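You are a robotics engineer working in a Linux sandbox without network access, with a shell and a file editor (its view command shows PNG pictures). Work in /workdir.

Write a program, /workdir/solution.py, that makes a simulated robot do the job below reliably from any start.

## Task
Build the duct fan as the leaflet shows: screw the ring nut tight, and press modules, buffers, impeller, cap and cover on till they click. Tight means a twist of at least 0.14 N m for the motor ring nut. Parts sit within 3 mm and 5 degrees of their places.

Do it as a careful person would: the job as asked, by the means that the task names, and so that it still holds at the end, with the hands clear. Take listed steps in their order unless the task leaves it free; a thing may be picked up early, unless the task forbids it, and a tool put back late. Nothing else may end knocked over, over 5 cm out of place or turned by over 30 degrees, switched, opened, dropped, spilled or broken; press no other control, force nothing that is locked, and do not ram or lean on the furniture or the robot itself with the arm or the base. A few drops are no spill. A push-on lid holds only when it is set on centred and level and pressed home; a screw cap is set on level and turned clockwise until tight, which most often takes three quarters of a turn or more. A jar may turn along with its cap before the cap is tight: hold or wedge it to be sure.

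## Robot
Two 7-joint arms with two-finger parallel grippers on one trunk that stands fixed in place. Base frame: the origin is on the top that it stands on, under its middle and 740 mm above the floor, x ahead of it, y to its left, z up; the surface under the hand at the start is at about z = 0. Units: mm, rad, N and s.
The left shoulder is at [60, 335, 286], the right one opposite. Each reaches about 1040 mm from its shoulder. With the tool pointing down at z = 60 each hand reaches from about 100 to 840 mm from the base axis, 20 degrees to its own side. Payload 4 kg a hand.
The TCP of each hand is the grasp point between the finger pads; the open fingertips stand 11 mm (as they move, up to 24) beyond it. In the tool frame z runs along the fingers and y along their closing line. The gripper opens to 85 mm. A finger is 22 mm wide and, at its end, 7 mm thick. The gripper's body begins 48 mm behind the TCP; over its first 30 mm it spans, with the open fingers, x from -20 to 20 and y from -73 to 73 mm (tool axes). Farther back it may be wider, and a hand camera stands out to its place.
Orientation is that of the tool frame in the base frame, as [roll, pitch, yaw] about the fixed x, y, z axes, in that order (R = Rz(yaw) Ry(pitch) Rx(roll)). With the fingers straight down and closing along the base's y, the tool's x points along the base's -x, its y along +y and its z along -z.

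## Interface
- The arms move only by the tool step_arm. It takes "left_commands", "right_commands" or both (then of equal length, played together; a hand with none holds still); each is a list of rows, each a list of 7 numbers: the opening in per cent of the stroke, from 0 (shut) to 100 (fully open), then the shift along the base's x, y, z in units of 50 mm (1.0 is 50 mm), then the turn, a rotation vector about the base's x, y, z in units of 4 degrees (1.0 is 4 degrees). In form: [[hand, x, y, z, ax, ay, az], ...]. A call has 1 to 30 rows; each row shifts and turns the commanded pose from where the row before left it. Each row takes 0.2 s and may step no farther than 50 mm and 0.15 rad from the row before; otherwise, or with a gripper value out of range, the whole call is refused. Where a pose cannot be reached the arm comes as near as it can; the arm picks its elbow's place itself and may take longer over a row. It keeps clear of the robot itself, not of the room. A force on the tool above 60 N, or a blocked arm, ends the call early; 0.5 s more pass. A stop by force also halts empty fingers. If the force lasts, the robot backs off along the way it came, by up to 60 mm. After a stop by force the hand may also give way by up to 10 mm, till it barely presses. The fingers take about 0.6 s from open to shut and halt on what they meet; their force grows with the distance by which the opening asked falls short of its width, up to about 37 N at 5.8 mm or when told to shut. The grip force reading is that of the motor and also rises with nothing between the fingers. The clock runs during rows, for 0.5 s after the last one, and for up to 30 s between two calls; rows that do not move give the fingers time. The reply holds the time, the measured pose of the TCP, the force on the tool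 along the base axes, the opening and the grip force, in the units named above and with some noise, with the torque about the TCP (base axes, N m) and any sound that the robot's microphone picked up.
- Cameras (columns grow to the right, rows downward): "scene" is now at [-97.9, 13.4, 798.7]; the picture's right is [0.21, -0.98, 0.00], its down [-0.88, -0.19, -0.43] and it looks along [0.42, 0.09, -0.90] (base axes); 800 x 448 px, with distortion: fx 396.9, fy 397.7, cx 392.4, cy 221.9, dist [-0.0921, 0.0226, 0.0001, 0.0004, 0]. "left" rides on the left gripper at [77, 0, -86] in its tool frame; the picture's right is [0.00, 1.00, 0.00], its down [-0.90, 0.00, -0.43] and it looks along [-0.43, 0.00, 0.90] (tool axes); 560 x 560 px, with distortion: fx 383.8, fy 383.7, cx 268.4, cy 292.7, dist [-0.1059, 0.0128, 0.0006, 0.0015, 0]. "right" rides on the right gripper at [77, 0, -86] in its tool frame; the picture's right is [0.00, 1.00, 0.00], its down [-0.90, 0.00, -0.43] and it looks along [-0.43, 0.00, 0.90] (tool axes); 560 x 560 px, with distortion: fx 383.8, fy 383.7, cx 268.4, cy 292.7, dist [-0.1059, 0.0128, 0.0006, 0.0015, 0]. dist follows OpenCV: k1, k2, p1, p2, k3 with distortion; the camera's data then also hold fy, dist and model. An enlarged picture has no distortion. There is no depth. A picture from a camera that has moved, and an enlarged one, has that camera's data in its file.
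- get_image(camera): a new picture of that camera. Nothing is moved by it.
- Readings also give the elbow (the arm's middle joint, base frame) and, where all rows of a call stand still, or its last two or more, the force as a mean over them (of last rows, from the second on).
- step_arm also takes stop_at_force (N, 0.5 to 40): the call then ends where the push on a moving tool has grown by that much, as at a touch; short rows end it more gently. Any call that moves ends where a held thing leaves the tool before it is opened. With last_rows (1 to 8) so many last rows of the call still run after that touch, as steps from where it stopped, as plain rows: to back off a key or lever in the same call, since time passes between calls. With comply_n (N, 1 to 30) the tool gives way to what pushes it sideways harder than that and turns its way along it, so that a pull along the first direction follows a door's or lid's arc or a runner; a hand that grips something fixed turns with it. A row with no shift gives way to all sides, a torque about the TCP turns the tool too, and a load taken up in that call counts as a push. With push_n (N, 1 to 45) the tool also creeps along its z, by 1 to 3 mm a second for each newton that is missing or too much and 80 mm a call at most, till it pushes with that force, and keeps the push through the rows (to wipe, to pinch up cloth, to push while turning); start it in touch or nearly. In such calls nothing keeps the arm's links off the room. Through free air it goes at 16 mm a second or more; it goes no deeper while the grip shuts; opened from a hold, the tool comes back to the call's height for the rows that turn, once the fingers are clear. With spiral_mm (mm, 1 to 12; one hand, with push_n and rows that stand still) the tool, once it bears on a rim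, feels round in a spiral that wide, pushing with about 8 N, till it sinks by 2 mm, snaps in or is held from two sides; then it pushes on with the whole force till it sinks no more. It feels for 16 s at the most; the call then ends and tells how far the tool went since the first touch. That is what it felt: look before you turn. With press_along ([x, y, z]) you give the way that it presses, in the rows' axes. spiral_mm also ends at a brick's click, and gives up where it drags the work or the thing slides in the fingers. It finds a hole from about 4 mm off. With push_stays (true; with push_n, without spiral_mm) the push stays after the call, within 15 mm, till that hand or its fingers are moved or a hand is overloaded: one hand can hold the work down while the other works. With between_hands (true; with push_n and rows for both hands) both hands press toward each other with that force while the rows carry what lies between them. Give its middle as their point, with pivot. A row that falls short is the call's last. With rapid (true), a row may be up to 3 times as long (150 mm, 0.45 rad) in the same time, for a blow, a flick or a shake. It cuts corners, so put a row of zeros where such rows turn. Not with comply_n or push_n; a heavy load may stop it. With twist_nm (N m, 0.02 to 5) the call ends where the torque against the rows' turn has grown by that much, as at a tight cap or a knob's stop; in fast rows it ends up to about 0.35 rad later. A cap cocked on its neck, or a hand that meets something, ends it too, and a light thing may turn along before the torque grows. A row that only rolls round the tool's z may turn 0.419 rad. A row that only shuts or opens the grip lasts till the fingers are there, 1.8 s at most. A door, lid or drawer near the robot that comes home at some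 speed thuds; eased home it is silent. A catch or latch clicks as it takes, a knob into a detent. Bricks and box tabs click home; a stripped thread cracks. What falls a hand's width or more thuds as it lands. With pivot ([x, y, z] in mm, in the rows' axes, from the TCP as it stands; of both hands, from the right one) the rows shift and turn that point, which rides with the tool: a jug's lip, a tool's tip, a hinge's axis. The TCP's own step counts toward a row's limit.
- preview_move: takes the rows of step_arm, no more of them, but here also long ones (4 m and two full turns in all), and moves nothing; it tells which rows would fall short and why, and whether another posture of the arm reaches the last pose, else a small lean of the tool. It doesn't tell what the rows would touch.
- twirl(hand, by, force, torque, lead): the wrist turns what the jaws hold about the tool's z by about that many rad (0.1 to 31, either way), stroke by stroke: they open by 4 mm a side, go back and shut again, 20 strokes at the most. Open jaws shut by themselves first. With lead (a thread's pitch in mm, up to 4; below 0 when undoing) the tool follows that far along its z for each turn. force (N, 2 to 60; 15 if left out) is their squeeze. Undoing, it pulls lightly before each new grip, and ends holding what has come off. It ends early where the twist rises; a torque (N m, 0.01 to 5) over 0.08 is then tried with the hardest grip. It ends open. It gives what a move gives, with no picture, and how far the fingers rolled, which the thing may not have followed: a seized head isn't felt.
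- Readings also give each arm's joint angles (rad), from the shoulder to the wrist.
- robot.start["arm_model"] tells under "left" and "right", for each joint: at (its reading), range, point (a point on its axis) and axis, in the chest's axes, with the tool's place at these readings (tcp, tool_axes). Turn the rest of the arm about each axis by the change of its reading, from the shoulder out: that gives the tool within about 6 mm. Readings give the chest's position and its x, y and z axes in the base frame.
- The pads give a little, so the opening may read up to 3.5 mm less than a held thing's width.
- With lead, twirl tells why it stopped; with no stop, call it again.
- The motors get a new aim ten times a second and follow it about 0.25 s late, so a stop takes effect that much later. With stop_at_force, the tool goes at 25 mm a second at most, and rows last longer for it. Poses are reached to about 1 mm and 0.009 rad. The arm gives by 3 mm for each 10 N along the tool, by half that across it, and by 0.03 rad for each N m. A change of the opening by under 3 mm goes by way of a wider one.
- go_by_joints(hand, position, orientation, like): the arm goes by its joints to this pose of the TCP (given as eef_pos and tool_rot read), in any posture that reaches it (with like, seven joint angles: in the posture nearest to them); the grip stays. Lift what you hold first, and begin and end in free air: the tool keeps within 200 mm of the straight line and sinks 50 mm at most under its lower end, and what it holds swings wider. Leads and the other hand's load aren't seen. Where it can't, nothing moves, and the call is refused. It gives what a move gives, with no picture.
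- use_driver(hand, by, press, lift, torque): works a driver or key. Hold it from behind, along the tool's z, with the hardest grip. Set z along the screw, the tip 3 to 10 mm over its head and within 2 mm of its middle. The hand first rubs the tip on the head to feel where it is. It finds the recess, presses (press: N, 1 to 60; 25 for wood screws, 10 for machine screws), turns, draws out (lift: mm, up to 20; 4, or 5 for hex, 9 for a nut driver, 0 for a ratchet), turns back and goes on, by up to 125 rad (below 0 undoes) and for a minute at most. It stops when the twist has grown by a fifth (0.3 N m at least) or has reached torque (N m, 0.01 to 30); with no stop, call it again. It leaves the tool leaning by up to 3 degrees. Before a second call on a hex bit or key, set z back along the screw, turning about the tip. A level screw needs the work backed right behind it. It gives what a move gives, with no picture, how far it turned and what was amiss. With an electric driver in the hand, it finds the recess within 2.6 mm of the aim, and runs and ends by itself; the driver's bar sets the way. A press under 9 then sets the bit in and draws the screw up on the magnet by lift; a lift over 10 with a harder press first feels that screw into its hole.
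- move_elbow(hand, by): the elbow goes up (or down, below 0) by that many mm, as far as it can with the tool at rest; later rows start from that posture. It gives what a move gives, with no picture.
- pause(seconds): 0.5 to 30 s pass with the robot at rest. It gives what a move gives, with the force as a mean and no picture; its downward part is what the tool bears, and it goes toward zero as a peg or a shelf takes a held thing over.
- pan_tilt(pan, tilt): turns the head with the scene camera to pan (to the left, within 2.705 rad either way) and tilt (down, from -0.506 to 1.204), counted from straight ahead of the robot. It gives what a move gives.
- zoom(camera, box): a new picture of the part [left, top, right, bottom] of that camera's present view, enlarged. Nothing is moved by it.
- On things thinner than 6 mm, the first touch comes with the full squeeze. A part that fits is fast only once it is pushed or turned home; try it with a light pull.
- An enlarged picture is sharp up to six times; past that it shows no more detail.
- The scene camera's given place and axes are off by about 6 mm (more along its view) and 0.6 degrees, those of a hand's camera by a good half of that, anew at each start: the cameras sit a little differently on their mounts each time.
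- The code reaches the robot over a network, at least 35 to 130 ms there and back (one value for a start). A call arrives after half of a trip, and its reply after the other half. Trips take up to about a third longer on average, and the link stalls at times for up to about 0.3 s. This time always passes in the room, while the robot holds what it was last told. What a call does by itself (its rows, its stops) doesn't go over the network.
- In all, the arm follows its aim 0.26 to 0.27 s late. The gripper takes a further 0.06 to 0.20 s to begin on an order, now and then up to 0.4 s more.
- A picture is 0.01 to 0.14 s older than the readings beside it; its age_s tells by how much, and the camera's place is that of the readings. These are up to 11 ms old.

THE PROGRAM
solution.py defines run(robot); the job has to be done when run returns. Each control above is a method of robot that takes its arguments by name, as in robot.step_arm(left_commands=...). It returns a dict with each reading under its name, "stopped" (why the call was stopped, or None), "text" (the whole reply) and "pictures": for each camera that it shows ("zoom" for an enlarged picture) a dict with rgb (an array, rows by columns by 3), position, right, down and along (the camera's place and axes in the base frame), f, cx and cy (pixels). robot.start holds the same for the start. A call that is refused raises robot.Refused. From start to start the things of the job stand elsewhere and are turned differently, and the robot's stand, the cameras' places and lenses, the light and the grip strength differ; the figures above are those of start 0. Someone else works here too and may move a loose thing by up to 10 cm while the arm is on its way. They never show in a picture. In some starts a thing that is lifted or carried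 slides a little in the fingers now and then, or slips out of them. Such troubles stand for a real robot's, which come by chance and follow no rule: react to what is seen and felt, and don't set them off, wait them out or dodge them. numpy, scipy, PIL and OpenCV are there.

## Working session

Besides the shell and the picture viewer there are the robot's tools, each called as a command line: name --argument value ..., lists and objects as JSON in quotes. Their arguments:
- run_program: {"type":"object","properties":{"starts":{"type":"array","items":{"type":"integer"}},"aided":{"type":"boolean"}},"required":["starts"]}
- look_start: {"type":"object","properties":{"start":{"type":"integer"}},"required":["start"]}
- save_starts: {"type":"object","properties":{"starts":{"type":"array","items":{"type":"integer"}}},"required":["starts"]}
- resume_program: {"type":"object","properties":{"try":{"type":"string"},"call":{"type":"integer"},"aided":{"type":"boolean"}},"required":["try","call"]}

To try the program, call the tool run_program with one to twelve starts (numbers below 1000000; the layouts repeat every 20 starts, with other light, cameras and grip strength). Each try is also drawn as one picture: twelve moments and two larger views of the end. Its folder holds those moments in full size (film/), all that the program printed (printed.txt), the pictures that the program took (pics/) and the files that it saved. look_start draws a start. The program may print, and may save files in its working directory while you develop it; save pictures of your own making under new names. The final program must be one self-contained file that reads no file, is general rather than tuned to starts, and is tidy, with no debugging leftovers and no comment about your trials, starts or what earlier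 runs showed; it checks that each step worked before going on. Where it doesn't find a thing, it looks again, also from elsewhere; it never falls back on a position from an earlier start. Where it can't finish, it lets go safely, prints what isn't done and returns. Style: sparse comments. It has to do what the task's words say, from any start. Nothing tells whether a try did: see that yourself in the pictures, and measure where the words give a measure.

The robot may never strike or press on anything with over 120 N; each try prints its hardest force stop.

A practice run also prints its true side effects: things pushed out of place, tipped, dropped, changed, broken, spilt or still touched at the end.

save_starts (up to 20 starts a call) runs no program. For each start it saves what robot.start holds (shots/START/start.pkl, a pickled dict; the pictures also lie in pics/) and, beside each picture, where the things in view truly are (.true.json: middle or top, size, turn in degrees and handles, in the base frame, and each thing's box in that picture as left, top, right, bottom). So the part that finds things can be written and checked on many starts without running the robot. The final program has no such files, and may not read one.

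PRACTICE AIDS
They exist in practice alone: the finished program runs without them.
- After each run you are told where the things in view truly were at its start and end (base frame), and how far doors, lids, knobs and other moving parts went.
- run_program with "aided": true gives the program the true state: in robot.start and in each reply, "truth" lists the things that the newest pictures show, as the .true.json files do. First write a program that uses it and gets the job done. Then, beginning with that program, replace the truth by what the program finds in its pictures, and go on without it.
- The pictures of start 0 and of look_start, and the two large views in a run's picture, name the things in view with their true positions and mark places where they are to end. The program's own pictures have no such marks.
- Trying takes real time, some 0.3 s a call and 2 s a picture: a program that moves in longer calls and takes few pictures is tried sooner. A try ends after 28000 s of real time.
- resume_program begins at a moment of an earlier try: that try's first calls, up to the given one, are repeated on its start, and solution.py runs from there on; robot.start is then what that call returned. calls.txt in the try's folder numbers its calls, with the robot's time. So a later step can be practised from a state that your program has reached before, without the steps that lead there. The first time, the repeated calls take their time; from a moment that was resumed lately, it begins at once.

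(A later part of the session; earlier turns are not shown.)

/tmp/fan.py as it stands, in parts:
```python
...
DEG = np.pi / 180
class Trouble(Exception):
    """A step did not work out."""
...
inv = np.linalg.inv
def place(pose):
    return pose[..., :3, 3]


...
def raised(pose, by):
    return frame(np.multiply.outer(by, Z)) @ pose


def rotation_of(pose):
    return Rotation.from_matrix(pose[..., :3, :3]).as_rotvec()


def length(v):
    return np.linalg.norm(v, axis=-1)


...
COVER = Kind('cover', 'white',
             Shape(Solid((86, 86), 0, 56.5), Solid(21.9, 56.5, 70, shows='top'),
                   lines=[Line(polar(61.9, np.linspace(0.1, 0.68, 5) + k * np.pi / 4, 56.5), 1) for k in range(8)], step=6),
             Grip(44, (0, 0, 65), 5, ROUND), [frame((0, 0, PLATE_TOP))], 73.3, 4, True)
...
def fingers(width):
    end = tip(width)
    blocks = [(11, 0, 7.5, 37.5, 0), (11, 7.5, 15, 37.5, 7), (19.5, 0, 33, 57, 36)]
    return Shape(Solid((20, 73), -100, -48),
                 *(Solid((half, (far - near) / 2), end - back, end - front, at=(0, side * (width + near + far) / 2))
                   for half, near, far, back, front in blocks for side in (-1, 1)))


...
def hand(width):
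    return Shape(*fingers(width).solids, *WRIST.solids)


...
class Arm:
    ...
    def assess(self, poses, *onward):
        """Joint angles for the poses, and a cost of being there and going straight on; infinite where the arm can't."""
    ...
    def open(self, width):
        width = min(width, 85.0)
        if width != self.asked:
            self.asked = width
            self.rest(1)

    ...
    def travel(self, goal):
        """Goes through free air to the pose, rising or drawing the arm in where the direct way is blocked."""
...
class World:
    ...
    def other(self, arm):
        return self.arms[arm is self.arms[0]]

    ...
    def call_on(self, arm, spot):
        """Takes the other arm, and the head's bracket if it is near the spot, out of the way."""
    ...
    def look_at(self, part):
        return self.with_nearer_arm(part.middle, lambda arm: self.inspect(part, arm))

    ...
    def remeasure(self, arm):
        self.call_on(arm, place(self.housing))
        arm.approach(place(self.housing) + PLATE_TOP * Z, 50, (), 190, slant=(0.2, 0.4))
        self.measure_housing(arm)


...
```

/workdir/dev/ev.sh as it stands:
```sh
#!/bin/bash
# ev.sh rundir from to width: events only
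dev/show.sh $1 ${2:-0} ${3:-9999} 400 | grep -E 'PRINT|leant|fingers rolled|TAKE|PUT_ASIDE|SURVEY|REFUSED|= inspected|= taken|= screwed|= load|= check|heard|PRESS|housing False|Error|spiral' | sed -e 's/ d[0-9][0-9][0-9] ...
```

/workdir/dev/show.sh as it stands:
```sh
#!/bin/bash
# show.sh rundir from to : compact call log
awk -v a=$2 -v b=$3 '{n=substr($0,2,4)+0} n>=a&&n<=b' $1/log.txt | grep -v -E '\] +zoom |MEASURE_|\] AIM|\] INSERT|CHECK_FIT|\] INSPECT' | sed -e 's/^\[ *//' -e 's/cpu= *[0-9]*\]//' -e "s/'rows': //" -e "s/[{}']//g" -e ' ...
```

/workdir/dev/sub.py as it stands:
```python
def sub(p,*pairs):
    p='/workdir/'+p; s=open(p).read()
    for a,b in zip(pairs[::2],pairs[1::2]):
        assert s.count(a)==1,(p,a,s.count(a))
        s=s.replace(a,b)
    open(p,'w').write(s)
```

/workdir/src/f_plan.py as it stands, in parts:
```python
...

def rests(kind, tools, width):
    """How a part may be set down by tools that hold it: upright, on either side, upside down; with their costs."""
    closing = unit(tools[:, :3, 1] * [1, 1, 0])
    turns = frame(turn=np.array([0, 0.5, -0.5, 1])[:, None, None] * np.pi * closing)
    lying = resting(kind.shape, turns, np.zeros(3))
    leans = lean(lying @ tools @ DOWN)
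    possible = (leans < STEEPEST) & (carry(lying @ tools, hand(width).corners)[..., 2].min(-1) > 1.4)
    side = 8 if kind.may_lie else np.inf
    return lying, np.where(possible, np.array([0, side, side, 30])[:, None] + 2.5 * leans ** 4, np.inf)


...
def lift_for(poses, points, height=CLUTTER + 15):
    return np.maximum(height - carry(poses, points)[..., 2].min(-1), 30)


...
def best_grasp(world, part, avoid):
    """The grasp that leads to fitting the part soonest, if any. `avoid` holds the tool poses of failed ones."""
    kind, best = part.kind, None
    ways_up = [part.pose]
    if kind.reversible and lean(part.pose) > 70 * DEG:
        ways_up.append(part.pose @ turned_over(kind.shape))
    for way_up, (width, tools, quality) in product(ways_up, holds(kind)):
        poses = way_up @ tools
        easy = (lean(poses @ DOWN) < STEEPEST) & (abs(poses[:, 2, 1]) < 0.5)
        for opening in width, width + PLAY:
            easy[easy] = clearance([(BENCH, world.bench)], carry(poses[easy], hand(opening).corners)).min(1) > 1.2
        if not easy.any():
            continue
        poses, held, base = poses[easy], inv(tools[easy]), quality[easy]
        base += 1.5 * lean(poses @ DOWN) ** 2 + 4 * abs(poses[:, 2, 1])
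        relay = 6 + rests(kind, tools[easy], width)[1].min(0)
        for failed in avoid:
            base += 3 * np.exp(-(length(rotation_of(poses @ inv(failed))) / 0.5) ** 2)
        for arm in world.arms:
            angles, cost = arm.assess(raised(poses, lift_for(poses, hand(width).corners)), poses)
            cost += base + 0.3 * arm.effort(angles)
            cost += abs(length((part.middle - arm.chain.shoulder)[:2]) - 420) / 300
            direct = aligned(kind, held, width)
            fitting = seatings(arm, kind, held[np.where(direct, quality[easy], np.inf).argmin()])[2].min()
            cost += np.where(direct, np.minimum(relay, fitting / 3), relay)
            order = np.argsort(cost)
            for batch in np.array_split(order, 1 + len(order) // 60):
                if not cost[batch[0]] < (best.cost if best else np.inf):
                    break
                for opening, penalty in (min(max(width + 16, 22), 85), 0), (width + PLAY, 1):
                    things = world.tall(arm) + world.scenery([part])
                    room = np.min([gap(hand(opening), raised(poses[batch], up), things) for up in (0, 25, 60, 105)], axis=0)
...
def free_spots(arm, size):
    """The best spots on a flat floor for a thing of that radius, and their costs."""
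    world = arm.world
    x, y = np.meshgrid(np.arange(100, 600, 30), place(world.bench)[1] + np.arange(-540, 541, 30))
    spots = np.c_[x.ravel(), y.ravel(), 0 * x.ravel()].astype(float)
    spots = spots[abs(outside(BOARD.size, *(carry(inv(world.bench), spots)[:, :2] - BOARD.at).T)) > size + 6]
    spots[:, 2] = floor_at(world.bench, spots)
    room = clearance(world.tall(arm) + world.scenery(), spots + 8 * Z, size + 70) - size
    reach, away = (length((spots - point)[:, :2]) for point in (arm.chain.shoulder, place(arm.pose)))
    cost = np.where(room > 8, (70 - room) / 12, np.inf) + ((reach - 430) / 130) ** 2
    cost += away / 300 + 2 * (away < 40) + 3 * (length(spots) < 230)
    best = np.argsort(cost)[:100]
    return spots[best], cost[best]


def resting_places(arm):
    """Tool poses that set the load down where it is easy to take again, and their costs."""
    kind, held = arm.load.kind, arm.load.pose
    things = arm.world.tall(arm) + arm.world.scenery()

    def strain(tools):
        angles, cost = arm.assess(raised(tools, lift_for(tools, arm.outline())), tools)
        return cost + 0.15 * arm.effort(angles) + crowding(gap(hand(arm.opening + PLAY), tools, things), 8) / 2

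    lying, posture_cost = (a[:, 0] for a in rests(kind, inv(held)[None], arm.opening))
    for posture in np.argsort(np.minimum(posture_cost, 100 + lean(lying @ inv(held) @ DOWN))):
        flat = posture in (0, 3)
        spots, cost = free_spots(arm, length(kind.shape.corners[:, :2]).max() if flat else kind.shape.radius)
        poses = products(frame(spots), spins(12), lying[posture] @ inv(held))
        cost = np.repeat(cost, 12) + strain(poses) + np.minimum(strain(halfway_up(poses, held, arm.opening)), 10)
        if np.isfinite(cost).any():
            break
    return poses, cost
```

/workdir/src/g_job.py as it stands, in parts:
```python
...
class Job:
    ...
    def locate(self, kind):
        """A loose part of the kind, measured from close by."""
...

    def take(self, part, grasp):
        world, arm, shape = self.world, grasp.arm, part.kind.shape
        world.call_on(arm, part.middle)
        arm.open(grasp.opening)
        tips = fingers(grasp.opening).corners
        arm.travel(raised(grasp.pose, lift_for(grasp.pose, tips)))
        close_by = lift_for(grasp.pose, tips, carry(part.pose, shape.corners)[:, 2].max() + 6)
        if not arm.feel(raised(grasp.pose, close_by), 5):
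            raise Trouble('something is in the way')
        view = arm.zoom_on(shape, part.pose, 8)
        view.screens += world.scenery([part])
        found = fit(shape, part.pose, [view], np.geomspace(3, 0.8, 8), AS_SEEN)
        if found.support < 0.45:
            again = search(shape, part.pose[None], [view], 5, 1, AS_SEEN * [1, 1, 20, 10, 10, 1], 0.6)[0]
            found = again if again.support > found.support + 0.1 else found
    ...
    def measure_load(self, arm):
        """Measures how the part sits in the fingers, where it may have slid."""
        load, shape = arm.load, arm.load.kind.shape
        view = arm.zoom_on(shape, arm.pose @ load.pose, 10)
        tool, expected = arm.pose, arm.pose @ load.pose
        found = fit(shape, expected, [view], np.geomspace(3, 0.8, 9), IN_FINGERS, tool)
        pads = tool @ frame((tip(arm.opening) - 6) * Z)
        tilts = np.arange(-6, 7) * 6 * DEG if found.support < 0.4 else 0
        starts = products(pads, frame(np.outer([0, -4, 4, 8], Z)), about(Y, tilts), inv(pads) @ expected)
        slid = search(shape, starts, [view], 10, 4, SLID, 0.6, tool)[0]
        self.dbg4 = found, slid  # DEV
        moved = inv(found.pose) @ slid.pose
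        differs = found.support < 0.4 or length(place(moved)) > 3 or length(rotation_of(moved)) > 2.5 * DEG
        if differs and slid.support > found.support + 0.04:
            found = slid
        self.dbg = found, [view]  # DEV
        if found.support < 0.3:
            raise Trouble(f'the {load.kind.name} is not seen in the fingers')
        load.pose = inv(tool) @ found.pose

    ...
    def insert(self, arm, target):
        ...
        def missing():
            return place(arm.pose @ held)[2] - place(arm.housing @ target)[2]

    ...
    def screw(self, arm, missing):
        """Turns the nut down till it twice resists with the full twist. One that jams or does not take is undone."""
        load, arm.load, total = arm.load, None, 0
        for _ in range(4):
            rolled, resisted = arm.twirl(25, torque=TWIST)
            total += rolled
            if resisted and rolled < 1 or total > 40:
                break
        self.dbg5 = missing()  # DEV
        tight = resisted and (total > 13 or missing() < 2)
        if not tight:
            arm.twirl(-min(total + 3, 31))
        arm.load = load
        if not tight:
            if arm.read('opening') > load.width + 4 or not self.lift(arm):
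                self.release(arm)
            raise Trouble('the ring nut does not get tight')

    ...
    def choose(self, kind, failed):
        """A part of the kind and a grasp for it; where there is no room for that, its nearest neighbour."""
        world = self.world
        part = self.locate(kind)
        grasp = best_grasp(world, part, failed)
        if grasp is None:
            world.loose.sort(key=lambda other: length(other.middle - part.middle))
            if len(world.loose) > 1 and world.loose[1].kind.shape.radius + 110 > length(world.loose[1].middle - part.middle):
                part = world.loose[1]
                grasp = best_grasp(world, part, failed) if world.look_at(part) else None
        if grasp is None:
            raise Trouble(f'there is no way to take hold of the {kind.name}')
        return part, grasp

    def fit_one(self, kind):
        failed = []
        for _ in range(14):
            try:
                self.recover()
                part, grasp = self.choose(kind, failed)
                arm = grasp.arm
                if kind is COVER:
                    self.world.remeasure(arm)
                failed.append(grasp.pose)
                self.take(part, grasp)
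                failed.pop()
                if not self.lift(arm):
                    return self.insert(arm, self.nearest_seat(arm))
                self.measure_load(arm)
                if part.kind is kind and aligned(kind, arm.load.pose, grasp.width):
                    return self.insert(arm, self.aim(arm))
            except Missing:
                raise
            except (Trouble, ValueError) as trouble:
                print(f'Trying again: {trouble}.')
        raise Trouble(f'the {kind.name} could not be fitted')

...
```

```bash
cd /workdir; dev/ev.sh runs/027_start41 0 9999 200 | awk '/TAKE timer/{f=1} f' | head -50
```

```text
181 TAKE timer module left cost 16.7 width 48 opening 64 tool lean 0 held lean 90 [-11. 0. 17.11]
188 = taken sup 0.60 d030
190 = load timer module sup 0.67 d031 in tool [-10.44 0.49 17.74] 90.0 alt 0.67/0.75 [ 0.25 -0. 0.14] 1.5 mid [ 174.22 -232.46 123.96] lean 89.8 err [ 1.22 0.54 -0.04] tt 90
190 PUT_ASIDE 
208 = inspected True left timer module sup 0.66 d032 mid [ 160.62 -184.67 8.75] lean 90.0 err [-0.38 0.33 -0.25] tt 90
208 TAKE timer module left cost 10.7 width 48 opening 64 tool lean 45 held lean 45 [-7.78 -0. 30.89]
215 = taken sup 0.58 d033
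217 = load timer module sup 0.77 d034 in tool [-9.41 0.5 31.29] 45.0 alt 0.77/0.84 [ 0.25 0. -0.52] 0.2 mid [ 160.15 -185.64 125.31] lean 90.0 err [ 0.15 -0.64 0.31] tt 90
217 PUT_ASIDE 
229 = inspected True left timer module sup 0.82 d035 mid [ 129.75 -216.07 11.35] lean 0.0 err [-0.25 -0.07 -0.65] tt 0
229 TAKE timer module left cost 2.5 width 18 opening 34 tool lean 0 held lean 0 [ 6. 0. 34.05]
231 REFUSED go_by_joints [ 130. -210. 138.] go_by_joints was refused: it found no way there; nothing moved
231 PRINT Trying again: go_by_joints was refused: it found no way there; nothing moved.
239 = inspected True left timer module sup 0.80 d036 mid [ 129.56 -216.29 11.35] lean 0.0 err [-0.44 -0.29 -0.65] tt 0
239 TAKE timer module left cost 5.2 width 18 opening 34 tool lean 0 held lean 0 [ 6. 0. 34.05]
240 REFUSED go_by_joints [ 130. -210. 138.] go_by_joints was refused: it found no way there; nothing moved
240 PRINT Trying again: go_by_joints was refused: it found no way there; nothing moved.
247 = inspected True left timer module sup 0.77 d037 mid [ 129.48 -216.09 11.35] lean 0.0 err [-0.52 -0.09 -0.65] tt 0
247 TAKE timer module left cost 7.3 width 48 opening 64 tool lean 0 held lean 0 [ 0. 0. 28.11]
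254 = taken sup 0.74 d038
256 = load timer module sup 0.64 d039 in tool [ 0.37 0.54 28.89] 0.0 alt 0.64/0.77 [ 0.12 -0.03 -0.67] 1.0 mid [ 129.4 -215.83 125.25] lean 0.1 err [ 0.4 1.17 -0.75] tt 0
256 PUT_ASIDE 
267 = inspected True left timer module sup 0.77 d040 mid [ 159.98 -185.51 11.35] lean 0.0 err [-0.02 0.49 -0.65] tt 0
267 TAKE timer module left cost 7.0 width 48 opening 64 tool lean 0 held lean 0 [ 0. 0. 28.11]
274 = taken sup 0.80 d041
276 = load timer module sup 0.66 d042 in tool [ 0.17 0.5 27.59] 0.0 alt 0.66/0.74 [-0.11 -0.03 -0.45] 1.1 mid [ 159.54 -185.29 126.77] lean 0.3 err [ 0.54 0.71 -0.23] tt 0
276 PUT_ASIDE 
279 left stop_at_force: 4, 27 open 0 d [ 0. 0. -107.] r [ 0. -0. 0.] -> pos [ 130.7 -216.1 99.1] F [-0.5 0.9 0. ] STOP 13 (left hand): the held thing left the tool heard: thud
279 PRINT Trying again: the part is not between the fingers.
288 = inspected True left timer module sup 0.84 d043 mid [ 129.62 -223.94 11.35] lean 0.0 err [-0.38 0.06 -0.65] tt 0
288 TAKE timer module left cost 7.3 width 48 opening 64 tool lean 0 held lean 0 [ 0. 0. 28.11]
290 REFUSED go_by_joints [ 130. -224. 133.] go_by_joints was refused: it found no way there; nothing moved
290 PRINT Trying again: go_by_joints was refused: it found no way there; nothing moved.
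297 = inspected True left timer module sup 0.79 d044 mid [ 129.65 -223.75 11.35] lean 0.0 err [-0.35 0.25 -0.65] tt 0
297 TAKE timer module left cost 7.6 width 48 opening 64 tool lean 0 held lean 0 [ 0. -0. 28.11]
303 = taken sup 0.74 d045
305 = load timer module sup 0.70 d046 in tool [-0.52 0.57 28.89] 0.0 alt 0.70/0.71 [ 0.12 -0.01 -0.28] 0.1 mid [ 129.95 -224.93 126.19] lean 0.3 err [-0.05 0.07 0.19] tt 0
305 PUT_ASIDE 
316 = inspected True left timer module sup 0.76 d047 mid [ 160.91 -185.11 11.35] lean 0.0 err [-0.09 -0.11 -0.65] tt 0
316 TAKE timer module left cost 7.0 width 48 opening 64 tool lean 0 held lean 0 [ 0. -0. 28.11]
323 = taken sup 0.75 d048
324 left 6 open 0 d [ 0. 0. 115.] r [ 0. 0. -0.] -> pos [ 160.3 -185.4 141.7] F [-0.1 -1. -0.1] STOP 6 (left hand): the held thing left the tool heard: thud
324 PRINT Trying again: the part is not between the fingers.
331 = inspected True left timer module sup 0.79 d049 mid [ 161.3 -184.36 11.35] lean 0.0 err [ 0.3 -0.36 -0.65] tt 0
331 TAKE timer module left cost 7.0 width 48 opening 64 tool lean 0 held lean 0 [ 0. -0. 28.11]
338 = taken sup 0.75 d050
340 = load timer module sup 0.67 d051 in tool [-1.05 0.57 28.89] 0.0 alt 0.67/0.71 [ 0.28 -0.01 -0.45] 0.1 mid [ 159.33 -185.3 126.27] lean 0.3 err [-0.67 -0.3 0.27] tt 0
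340 PUT_ASIDE 
351 = inspected True left timer module sup 0.79 d052 mid [ 130.78 -214.84 11.35] lean 0.0 err [-0.22 0.16 -0.65] tt 0
351 TAKE timer module left cost 7.1 width 48 opening 64 tool lean 0 held lean 0 [ 0. -0. 28.11]
```

```bash
cd /workdir; grep -h calibrated runs/027*/log.txt | cut -c25-; dev/ev.sh runs/027_start47 0 9999 170 | grep -v -E '= check|= inspected True|fingers rolled' | head -90
```

```text
] calibrated left [324.76  25.01   0.  ] [0.   0.   0.13] 1.047429730491641 [-3.76  1.48 -0.27] [ 0.02  0.04 -0.16]
] calibrated right [324.15  24.53   0.  ] [0. 0. 0.] 0.3145555046108963 [-0.45 -0.47 -1.64] [ 0.07 -0.47 -0.21]
] calibrated left [325.   125.19   0.  ] [ 0.    0.   -0.17] 1.6159440044062976 [ 2.27 -3.32  2.13] [ 0.18 -0.17  0.27]
] calibrated right [324.36 125.67   0.  ] [0.   0.   0.04] -0.39013759174596285 [-1.68  1.14  1.21] [-0.12  0.03  0.2 ]
42 SURVEY [motor, ring nut, terminal block, humidity module, timer module, rubber buffer, impeller, shaft cap, air guide ring, cover]
63 TAKE motor right cost 1.2 width 6 opening 22 tool lean 17 held lean 0 [ 0. -0. 75.16]
70 = taken sup 0.63 d002
72 = load motor sup 0.63 d003 in tool [ 0.86 0.81 75.08] 0.0 alt 0.63/0.64 [ 0.08 0. -0.38] 0.1 mid [ 574.8 -240.76 159.91] lean 17.2 err [-1.2 0.24 -0.09] tt 17
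75 = load motor sup 0.62 d004 in tool [ 0.8 0.83 75.08] 0.0 alt 0.62/0.63 [ 0.12 -0.01 -0.84] 0.4 mid [322.73 125.06 118.95] lean 0.1 err [-0.27 -0.94 -0.05] tt 0
89 TAKE ring nut right cost 3.4 width 54.5 opening 70.5 tool lean 13 held lean 0 [ 6. -0. 22.43]
92 REFUSED go_by_joints [183. 232. 133.] go_by_joints was refused: it found no way there; nothing moved
92 PRINT Trying again: go_by_joints was refused: it found no way there; nothing moved.
98 TAKE ring nut right cost 3.4 width 54.5 opening 70.5 tool lean 13 held lean 0 [-6. 0. 22.43]
104 = taken sup 0.58 d010
106 = load ring nut sup 0.53 d011 in tool [-4.99 0.66 21.52] 0.0 alt 0.53/0.57 [ 0.66 0.02 -0.72] 0.8 mid [179.65 231.95 128.26] lean 12.8 err [-1.35 -0.05 0.26] tt 13
109 = load ring nut sup 0.57 d012 in tool [-4.91 0.68 21.52] 0.0 alt 0.57/0.62 [ 0.67 0. -0.73] 0.8 mid [323.2 126.23 102.5 ] lean 0.1 err [-1.8 0.23 0.5 ] tt 1
114 twirl right hand: right, by: 25, lead: np.float64(1.5), torque: 0.28 -> pos [324.7 125.2 88.6] F [-0.1 -1.1 -0.3] STOP the twist at the wrist rose to the torque asked
115 twirl right hand: right, by: 25, lead: np.float64(1.5), torque: 0.28 -> pos [324.2 125.3 88.8] F [-0.1 -1.2 -0.3] STOP the twist at the wrist rose to the torque asked
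115 = screwed, missing 2.0773579466375054
132 TAKE terminal block left cost 16.4 width 40 opening 56 tool lean 0 held lean 90 [-8. -0. 16.29]
141 = taken sup 0.65 d017
143 = load terminal block sup 0.64 d018 in tool [-8.82 -0.27 15.05] 90.0 alt 0.64/0.68 [0.24 0.02 0.27] 1.9 mid [ 198.02 -359.44 124.45] lean 90.3 err [ 0.02 0.56 -0.55] 
143 PUT_ASIDE 
162 TAKE terminal block left cost 10.8 width 40 opening 56 tool lean 45 held lean 45 [-7.78 -0. 32.06]
171 = taken sup 0.56 d020
173 = load terminal block sup 0.61 d021 in tool [-10.56 -0.17 32.13] 45.0 alt 0.61/0.69 [ 1.12 -0.19 -1.73] 0.1 mid [371.67 -84.28 124.26] lean 90.0 err [1.67 0.72 0.26] 
173 PUT_ASIDE 
186 TAKE terminal block right cost 0.6 width 18 opening 34 tool lean 0 held lean 0 [ 0. -0. 34.05]
193 = taken sup 0.61 d023
195 = load terminal block sup 0.53 d024 in tool [ 1.93 0.72 34.1 ] 0.0 alt 0.53/0.65 [-1.43 0.1 2.56] 0.1 mid [ 398.48 -114.72 125.52] lean 0.2 err [-0.52 0.28 2.52] tt 2
198 = load terminal block sup 0.51 d025 in tool [ 2.19 0.78 34.1 ] 0.0 alt 0.51/0.62 [-1.27 0.04 2.12] 0.3 mid [390.8 126.54 102.17] lean 0.1 err [-0.2 0.54 2.17] tt 2
201 right stop_at_force: 4, 10 open 0 d [ 0. 0. -13.59] -> pos [391.5 122.9 104.6] F [0.9 0.4 0.7] STOP 8 (right hand): touch heard: snap
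212 TAKE humidity module left cost 11.2 width 32 opening 48 tool lean 32 held lean 32 [-0.17 0. 32.5 ]
218 = taken sup 0.72 d030
220 = load humidity module sup 0.77 d031 in tool [-0.46 -0.3 32.54] 35.0 alt 0.51/0.77 [-0.03 0.01 0.82] 3.0 mid [528.64 66.76 125.94] lean 2.8 err [ 0.64 0.76 -0.06] tt 
220 PUT_ASIDE 
240 TAKE humidity module left cost 10.8 width 32 opening 48 tool lean 45 held lean 45 [-7.78 -0. 32.95]
250 = taken sup 0.61 d033
252 = load humidity module sup 0.64 d034 in tool [-9.2 -0.21 31.92] 45.0 alt 0.64/0.86 [ 1.05 0.02 -1.68] 0.2 mid [372.92 -83.37 124.24] lean 90.1 err [1.92 0.63 0.24] tt
252 PUT_ASIDE 
254 go_by_joints left [ 408. -101. 144.] -> pos [ 407.7 -100.3 143.9] F [-1. -0.1 0. ] heard: thud
254 PRINT Trying again: the part is not between the fingers.
268 TAKE humidity module left cost 10.7 width 32 opening 48 tool lean 45 held lean 45 [ 7.78 0. 32.95]
277 = taken sup 0.62 d036
279 = load humidity module sup 0.68 d037 in tool [ 7.76 -0.31 32.81] 45.0 alt 0.68/0.65 [-2.4 -0.13 2.84] 0.5 mid [403.48 -95.1 123.65] lean 89.9 err [ 0.48 -1.1 -0.35] t
279 PUT_ASIDE 
292 TAKE humidity module right cost 0.5 width 18 opening 34 tool lean 0 held lean 0 [ 0. -0. 34.05]
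299 = taken sup 0.77 d039
301 = load humidity module sup 0.80 d040 in tool [-0.35 0.73 34.09] 0.0 alt 0.80/0.81 [ 0.08 0.03 -0.17] 0.1 mid [371.15 -85.45 128.07] lean 0.1 err [-0.85 -1.45 0.07] tt
304 = load humidity module sup 0.77 d041 in tool [-0.34 0.81 34.09] 0.0 alt 0.77/0.79 [ 0.11 0.03 -0.21] 0.1 mid [324.55 57.73 101. ] lean 0.0 err [ 0.55 0.73 -0. ] tt 0
307 right stop_at_force: 4, 9 open 0 d [ 0. 0. -12.53] r [ 0. 0. -0.] -> pos [324.9 57.6 102.1] F [ 2.3 0. -2.3] STOP 9 (right hand): touch heard: snap
317 TAKE timer module right cost 1.4 width 18 opening 34 tool lean 0 held lean 0 [ 0. -0. 34.05]
324 = taken sup 0.68 d046
326 = load timer module sup 0.74 d047 in tool [ 0.38 0.68 33.99] 0.0 alt 0.74/0.77 [ 0.3 0.02 -0.41] 0.1 mid [ 393.8 -237.56 126.29] lean 0.1 err [-1.2 -0.56 -0.71] tt 0
329 = load timer module sup 0.72 d048 in tool [ 0.36 0.74 33.99] 0.0 alt 0.72/0.72 [ 0.1 -0. -0.16] 0.0 mid [323.6 192.79 101.84] lean 0.1 err [ 0.6 0.79 -0.16] tt 0
333 right SPIRAL -> pos [325.4 191.7 101.9] F [ 0.4 -0.7 1.9] STOP 6   [0.2, 0.5, -0.5] | heard: snap
344 TAKE rubber buffer left cost 0.8 width 18 opening 34 tool lean 0 held lean 0 [ 0. -0. 31.05]
353 = taken sup 0.73 d053
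355 = load rubber buffer sup 0.67 d054 in tool [-1.55 -0.27 30.3 ] 0.0 alt 0.67/0.73 [-0.74 -0.04 1.21] 1.8 mid [ 263.59 -104.34 124.05] lean 0.1 err [ 0.59 0.66 -0.95] t
358 = load rubber buffer sup 0.60 d055 in tool [-1.6 -0.28 30.3 ] 0.0 alt 0.60/0.74 [-0.68 -0.02 1.2 ] 2.0 mid [390.71 190.53 101.51] lean 0.3 err [ 0.71 0.53 -0.49] tt 0
362 left SPIRAL -> pos [390.1 190.2 98.1] F [ 0.5 -0.1 0.9] STOP 6   [0.4, 0.0, -0.8] | heard: snap
373 TAKE rubber buffer right cost 0.4 width 18 opening 34 tool lean 0 held lean 0 [ 0. 0. 31.05]
380 = taken sup 0.72 d060
382 = load rubber buffer sup 0.74 d061 in tool [-1.1 0.76 31.4 ] 0.0 alt 0.74/0.75 [-0.66 0.06 0.67] 0.8 mid [463.36 -44.79 122.51] lean 0.1 err [ 0.36 -0.79 -0.49] tt 0
385 = load rubber buffer sup 0.60 d062 in tool [-1.94 0.93 32.9 ] 2.7 alt 0.53/0.60 [-0.74 0.04 1.5 ] 2.7 mid [390.58 58.18 101.14] lean 2.7 err [ 1.58 -0.82 -1.86] tt 0
389 right SPIRAL -> pos [388.9 60.6 99.8] F [-0.1 -1.5 0.8] STOP 6   [1.0, 0.0, -9.7]
394 PRESS 
397 right stop_at_force: 4, 9 open 10 d [ 0. 0. -18.] -> pos [391.2 60.6 108.2] F [ 0.4 -0.1 1.4] STOP 9 (right hand): touch heard: snap
407 TAKE rubber buffer left cost 8.7 width 18 opening 34 tool lean 32 held lean 32 [-12.36 -0. 29.23]
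409 PRINT Trying again: there is no free way.
415 TAKE rubber buffer left cost 9.2 width 18 opening 34 tool lean 32 held lean 32 [ 9.36 0. 31.23]
423 = taken sup 0.69 d070
425 = load rubber buffer sup 0.67 d071 in tool [ 7.81 -0.36 31.79] 32.0 alt 0.67/0.76 [-0.84 0.02 1.06] 1.4 mid [ 254.86 -336.84 123.12] lean 0.2 err [-0.14 -1.84 0.12] t
425 PUT_ASIDE 
438 TAKE rubber buffer right cost 0.6 width 18 opening 34 tool lean 0 held lean 0 [ 0. 0. 31.05]
445 = taken sup 0.75 d073
447 = load rubber buffer sup 0.62 d074 in tool [-0.62 0.8 30.5 ] 0.0 alt 0.62/0.66 [-1.15 0.13 1.95] 2.3 mid [312.3 -83.82 122.55] lean 0.1 err [-0.7 -0.82 -0.45] tt 0
450 = load rubber buffer sup 0.64 d075 in tool [-0.62 0.84 30.5 ] 0.0 alt 0.64/0.70 [-0.55 -0.02 0.52] 0.9 mid [257.67 59.76 102.16] lean 0.1 err [-0.33 -1.24 -0.84] tt 0
454 right SPIRAL -> pos [258.3 58.2 98. ] F [0.3 0.3 0.2] STOP 6   [1.0, -2.3, -10.8] | heard: snap
464 TAKE rubber buffer right cost 3.7 width 18 opening 34 tool lean 0 held lean 0 [ 0. -0. 31.05]
471 = taken sup 0.72 d080
473 = load rubber buffer sup 0.67 d081 in tool [ 0.11 0.81 29.6 ] 0.0 alt 0.67/0.68 [-1.01 0.21 1.08] 1.1 mid [ 340.82 -314.53 123.71] lean 0.3 err [-2.18 0.47 -0.29] tt 
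475 go_by_joints right [258. 191. 158.] -> pos [323.8 117.6 180.8] F [-3.7 2.1 -0.6] STOP stopped (right hand): the held thing left the tool heard: thud | stopped (right 
475 PRINT Trying again: the part is not between the fingers.
489 = inspected False left rubber buffer sup 0.31 d082 mid [323.38 116.77 86.96] lean 0.4 err [64.38 58.77 10.96] tt 0
489 SURVEY [rubber buffer]
504 TAKE rubber buffer right cost 0.3 width 18 opening 34 tool lean 0 held lean 0 [ 0. 0. 31.05]
511 = taken sup 0.72 d084
513 = load rubber buffer sup 0.64 d085 in tool [ 0.2 0.74 29.6 ] 0.0 alt 0.64/0.74 [-0.78 0.05 1.49] 2.5 mid [398.14 -50.6 123.66] lean 0.3 err [-1.86 1.4 -0.34] tt 0
517 = load rubber buffer sup 0.74 d086 in tool [-0.69 0.8 31.31] 2.6 alt 0.68/0.74 [-0.97 0.05 1.71] 2.6 mid [256.54 192.25 101.63] lean 2.4 err [-2.46 2.25 -2.37] tt 0
521 right SPIRAL -> pos [258.5 190.8 97.3] F [ 0.5 0. -0.1] STOP 6   [-0.2, 0.3, -0.7] | heard: snap
532 TAKE impeller left cost 0.7 width 39.5 opening 55.5 tool lean 10 held lean 0 [ 0. -0. 37.35]
539 = taken sup 0.61 d091
541 = load impeller sup 0.50 d092 in tool [ 0.05 -0.18 37.71] 0.0 alt 0.50/0.60 [-0.43 -0.2 0.79] 0.2 mid [ 176.72 -144.63 134.12] lean 9.7 err [-0.28 -0.63 1.12] tt 10
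```

```bash
cd /workdir; python3 - <<'E'
import sys; sys.path.insert(0,'dev')
from sub import sub
sub('src/f_plan.py','''def rests(kind, tools, width):''','''def rests(kind, tools, width, margin=1.4):''',
'''[..., 2].min(-1) > 1.4)''','''[..., 2].min(-1) > margin)''',
'''rests(kind, inv(held)[None], arm.opening))''','''rests(kind, inv(held)[None], arm.opening, -1.5))''',
'''        for failed in avoid:
            base += 3 * np.exp(-(length(rotation_of(poses @ inv(failed))) / 0.5) ** 2)
        for arm in world.arms:
            angles, cost = arm.assess(raised(poses, lift_for(poses, hand(width).corners)), poses)
''','''        for arm in world.arms:
            angles, cost = arm.assess(raised(poses, lift_for(poses, hand(width).corners)), poses)
            for failed in avoid:
                if failed.arm is arm and length(place(failed.pose) - part.middle) < kind.shape.radius + 40:
                    cost += 3 * np.exp(-(length(rotation_of(poses @ inv(failed.pose))) / 0.5) ** 2)
''','''if any. `avoid` holds the tool poses of failed ones."""''','''if any. `avoid` holds those that failed."""''',
'''    reach, away = (length((spots - point)[:, :2]) for point in (arm.chain.shoulder, place(arm.pose)))
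    cost = np.where(room > 8, (70 - room) / 12, np.inf) + ((reach - 430) / 130) ** 2
    cost += away / 300 + 2 * (away < 40) + 3 * (length(spots) < 230)
''','''    reach, other, away = (length((spots - point)[:, :2])
                          for point in (arm.chain.shoulder, world.other(arm).chain.shoulder, place(arm.pose)))
    cost = np.where(room > 8, (70 - room) / 12, np.inf) + ((reach - 430) / 150) ** 2
    cost += away / 500 + 2 * (away < 40) + 3 * (np.minimum(length(spots), other) < 230)
''')
sub('src/g_job.py','''    def take(self, part, grasp):
        world, arm, shape = self.world, grasp.arm, part.kind.shape
        world.call_on(arm, part.middle)
        arm.open(grasp.opening)
        tips = fingers(grasp.opening).corners
        arm.travel(raised(grasp.pose, lift_for(grasp.pose, tips)))
        close_by''','''    def reach_for(self, part, failed):
        """Brings a hand over the part, and gives the grasp that it is ready for, if there is one."""
        for _ in range(6):
            grasp = best_grasp(self.world, part, failed)
            if grasp is None:
                return None
            if part.kind is COVER:
                self.world.remeasure(grasp.arm)
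            self.world.call_on(grasp.arm, part.middle)
            grasp.arm.open(grasp.opening)
            try:
                grasp.arm.travel(raised(grasp.pose, lift_for(grasp.pose, fingers(grasp.opening).corners)))
                return grasp
            except Blocked:
                failed.append(grasp)

    def take(self, part, grasp):
        world, arm, shape = self.world, grasp.arm, part.kind.shape
        tips = fingers(grasp.opening).corners
        close_by''',
'''        moved = inv(found.pose) @ slid.pose
        differs = found.support < 0.4 or length(place(moved)) > 3 or length(rotation_of(moved)) > 2.5 * DEG
        if differs and slid.support > found.support + 0.04:''','''        moved = inv(found.pose) @ slid.pose
        difference = max(length(place(moved)) / 2, length(rotation_of(moved)) / (2.5 * DEG)) * min(1, shape.radius / 20)
        if (found.support < 0.4 or difference > 1) and slid.support > found.support + 0.04:''',
'missing() < 2)','missing() < 3)',
'''        """A part of the kind and a grasp for it; where there is no room for that, its nearest neighbour."""
        world = self.world
        part = self.locate(kind)
        grasp = best_grasp(world, part, failed)
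        if grasp is None:
            world.loose.sort(key=lambda other: length(other.middle - part.middle))
            if len(world.loose) > 1 and world.loose[1].kind.shape.radius + 110 > length(world.loose[1].middle - part.middle):
                part = world.loose[1]
                grasp = best_grasp(world, part, failed) if world.look_at(part) else None
        if grasp is None:
            raise Trouble(f'there is no way to take hold of the {kind.name}')
        return part, grasp
''','''        """Reaches for a part of the kind or, where there is no room for that, for a neighbour that is in the way."""
        world, wanted = self.world, self.locate(kind)

        def apart(part):
            return length(part.middle - wanted.middle) - part.kind.shape.radius if part is not wanted else -np.inf

        for part in sorted(world.loose, key=apart)[:3]:
            if part is wanted or apart(part) < 110 and world.look_at(part):
                grasp = self.reach_for(part, failed)
                if grasp:
                    return part, grasp
        raise Trouble(f'there is no way to take hold of the {kind.name}')
''','''                if kind is COVER:
                    self.world.remeasure(arm)
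                failed.append(grasp.pose)
''','''                failed.append(grasp)
''')
E
dev/build.sh; dev/ev.sh runs/027_start47 532 9999 170 | grep -v -E '= inspected True|fingers rolled' | head -40
```

```text
532 TAKE impeller left cost 0.7 width 39.5 opening 55.5 tool lean 10 held lean 0 [ 0. -0. 37.35]
539 = taken sup 0.61 d091
541 = load impeller sup 0.50 d092 in tool [ 0.05 -0.18 37.71] 0.0 alt 0.50/0.60 [-0.43 -0.2 0.79] 0.2 mid [ 176.72 -144.63 134.12] lean 9.7 err [-0.28 -0.63 1.12] tt 10
545 = load impeller sup 0.57 d093 in tool [ 0.37 -0.24 37.72] 0.0 alt 0.57/0.60 [-0.27 -0.04 0.5 ] 0.1 mid [324.83 123.44 140.08] lean 0.2 err [ 0.83 -0.56 1.08] tt 0
548 left stop_at_force: 4, 26 open 0 d [ 0. 0. -38.66] -> pos [324.7 125.2 118.4] F [ 3.1 -0.1 -2.3] STOP 26 (left hand): touch heard: snap
552 = check impeller seen True latched True sup 0.62 d096 [-0.35 -0.34 -0.26] 0.2 mid [325.31 124.49 92.19] lean 0.2 err [ 0.31 -0.51 0.19] tt 0
559 TAKE shaft cap left cost 0.7 width 24 opening 40 tool lean 0 held lean 0 [ 0. -0. 27.77]
566 = taken sup 0.62 d098
568 = load shaft cap sup 0.47 d099 in tool [-0.55 -0.3 27.79] 0.0 alt 0.47/0.47 [ 0.13 -0.04 -0.55] 1.8 mid [474.74 181.84 121.75] lean 0.3 err [-0.26 -0.16 -1.25] tt 1
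571 = load shaft cap sup 0.46 d100 in tool [-0.57 -0.34 27.79] 0.0 alt 0.46/0.51 [ 0.54 0.06 -1.03] 0.9 mid [325.41 124.09 134.97] lean 0.3 err [ 0.41 0.09 -1.03] tt 1
575 left SPIRAL -> pos [325. 124.7 131.6] F [-0.3 0.1 0.2] STOP 6   [-0.2, 1.1, -6.6] | heard: snap
579 = check shaft cap seen True latched True sup 0.45 d103 [0.26 0.41 0.44] 0.1 mid [325.51 124.68 111.74] lean 0.1 err [ 0.51 -0.32 -0.26] tt 0
585 TAKE air guide ring left cost 0.4 width 3.5 opening 22 tool lean 0 held lean 0 [ 0. -48.8 52.11]
592 = taken sup 0.50 d105
594 = load air guide ring sup 0.44 d106 in tool [ -0.62 -48.86 51.08] 0.0 alt 0.44/0.66 [ 0.24 0.55 -1.14] 0.2 mid [476.61 343.77 132.56] lean 0.1 err [-0.39 0.77 -0.44] 
595 go_by_joints left [502. 302. 255.] -> pos [501.9 301.4 255.5] F [0.5 0.3 1. ] heard: thud
595 PRINT Trying again: the part is not between the fingers.
602 TAKE air guide ring left cost 0.4 width 3.5 opening 22 tool lean 0 held lean 0 [ 0. -48.8 52.11]
609 = taken sup 0.56 d108
611 = load air guide ring sup 0.50 d109 in tool [ -0.57 -48.66 50.92] 0.0 alt 0.50/0.64 [ 0.22 0.34 -0.66] 0.2 mid [482.3 340.5 134.05] lean 0.1 err [0.3 0.5 0.05] tt 0
615 = load air guide ring sup 0.57 d110 in tool [ -0.43 -48.67 50.92] 0.0 alt 0.57/0.63 [ 0.15 0.3 -0.48] 0.1 mid [326.5 124.33 106.6 ] lean 0.3 err [-0.5 0.33 -0.4 ] tt 
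623 = check air guide ring seen True latched False sup 0.64 d113 [-0.26 0.55 -0.13] 0.7 mid [325.15 124.85 86.67] lean 0.7 err [ 0.15 -0.15 -0.33] tt 0
632 TAKE cover left cost 6.5 width 44 opening 60 tool lean 0 held lean 0 [-3. -0. 81.74]
639 = taken sup 0.72 d116
641 = load cover sup 0.58 d117 in tool [-3.84 -0.24 81.26] 0.0 alt 0.58/0.70 [ 0.01 0.11 -0.27] 0.0 mid [255.63 439.21 149.91] lean 0.2 err [-0.37 0.21 -1.09] tt 0
645 = load cover sup 0.57 d118 in tool [-3.8 -0.29 81.25] 0.0 alt 0.57/0.69 [-0.03 0.1 -0.26] 0.0 mid [326.46 124.28 124.21] lean 0.2 err [ 0.46 0.28 -0.79] tt 0
647 left stop_at_force: 4, 9 open 0 d [ 0. 0. -12.56] -> pos [328.2 125.4 150. ] F [-0.2 -0.4 -3. ] STOP 8 (left hand): touch heard: snap
650 = check cover seen True latched True sup 0.69 d119 [-0.04 0.32 0.12] 0.2 mid [324.86 124.96 103.61] lean 0.2 err [-0.14 -0.04 -0.39] tt 0
651 PRINT The fan is built.
```

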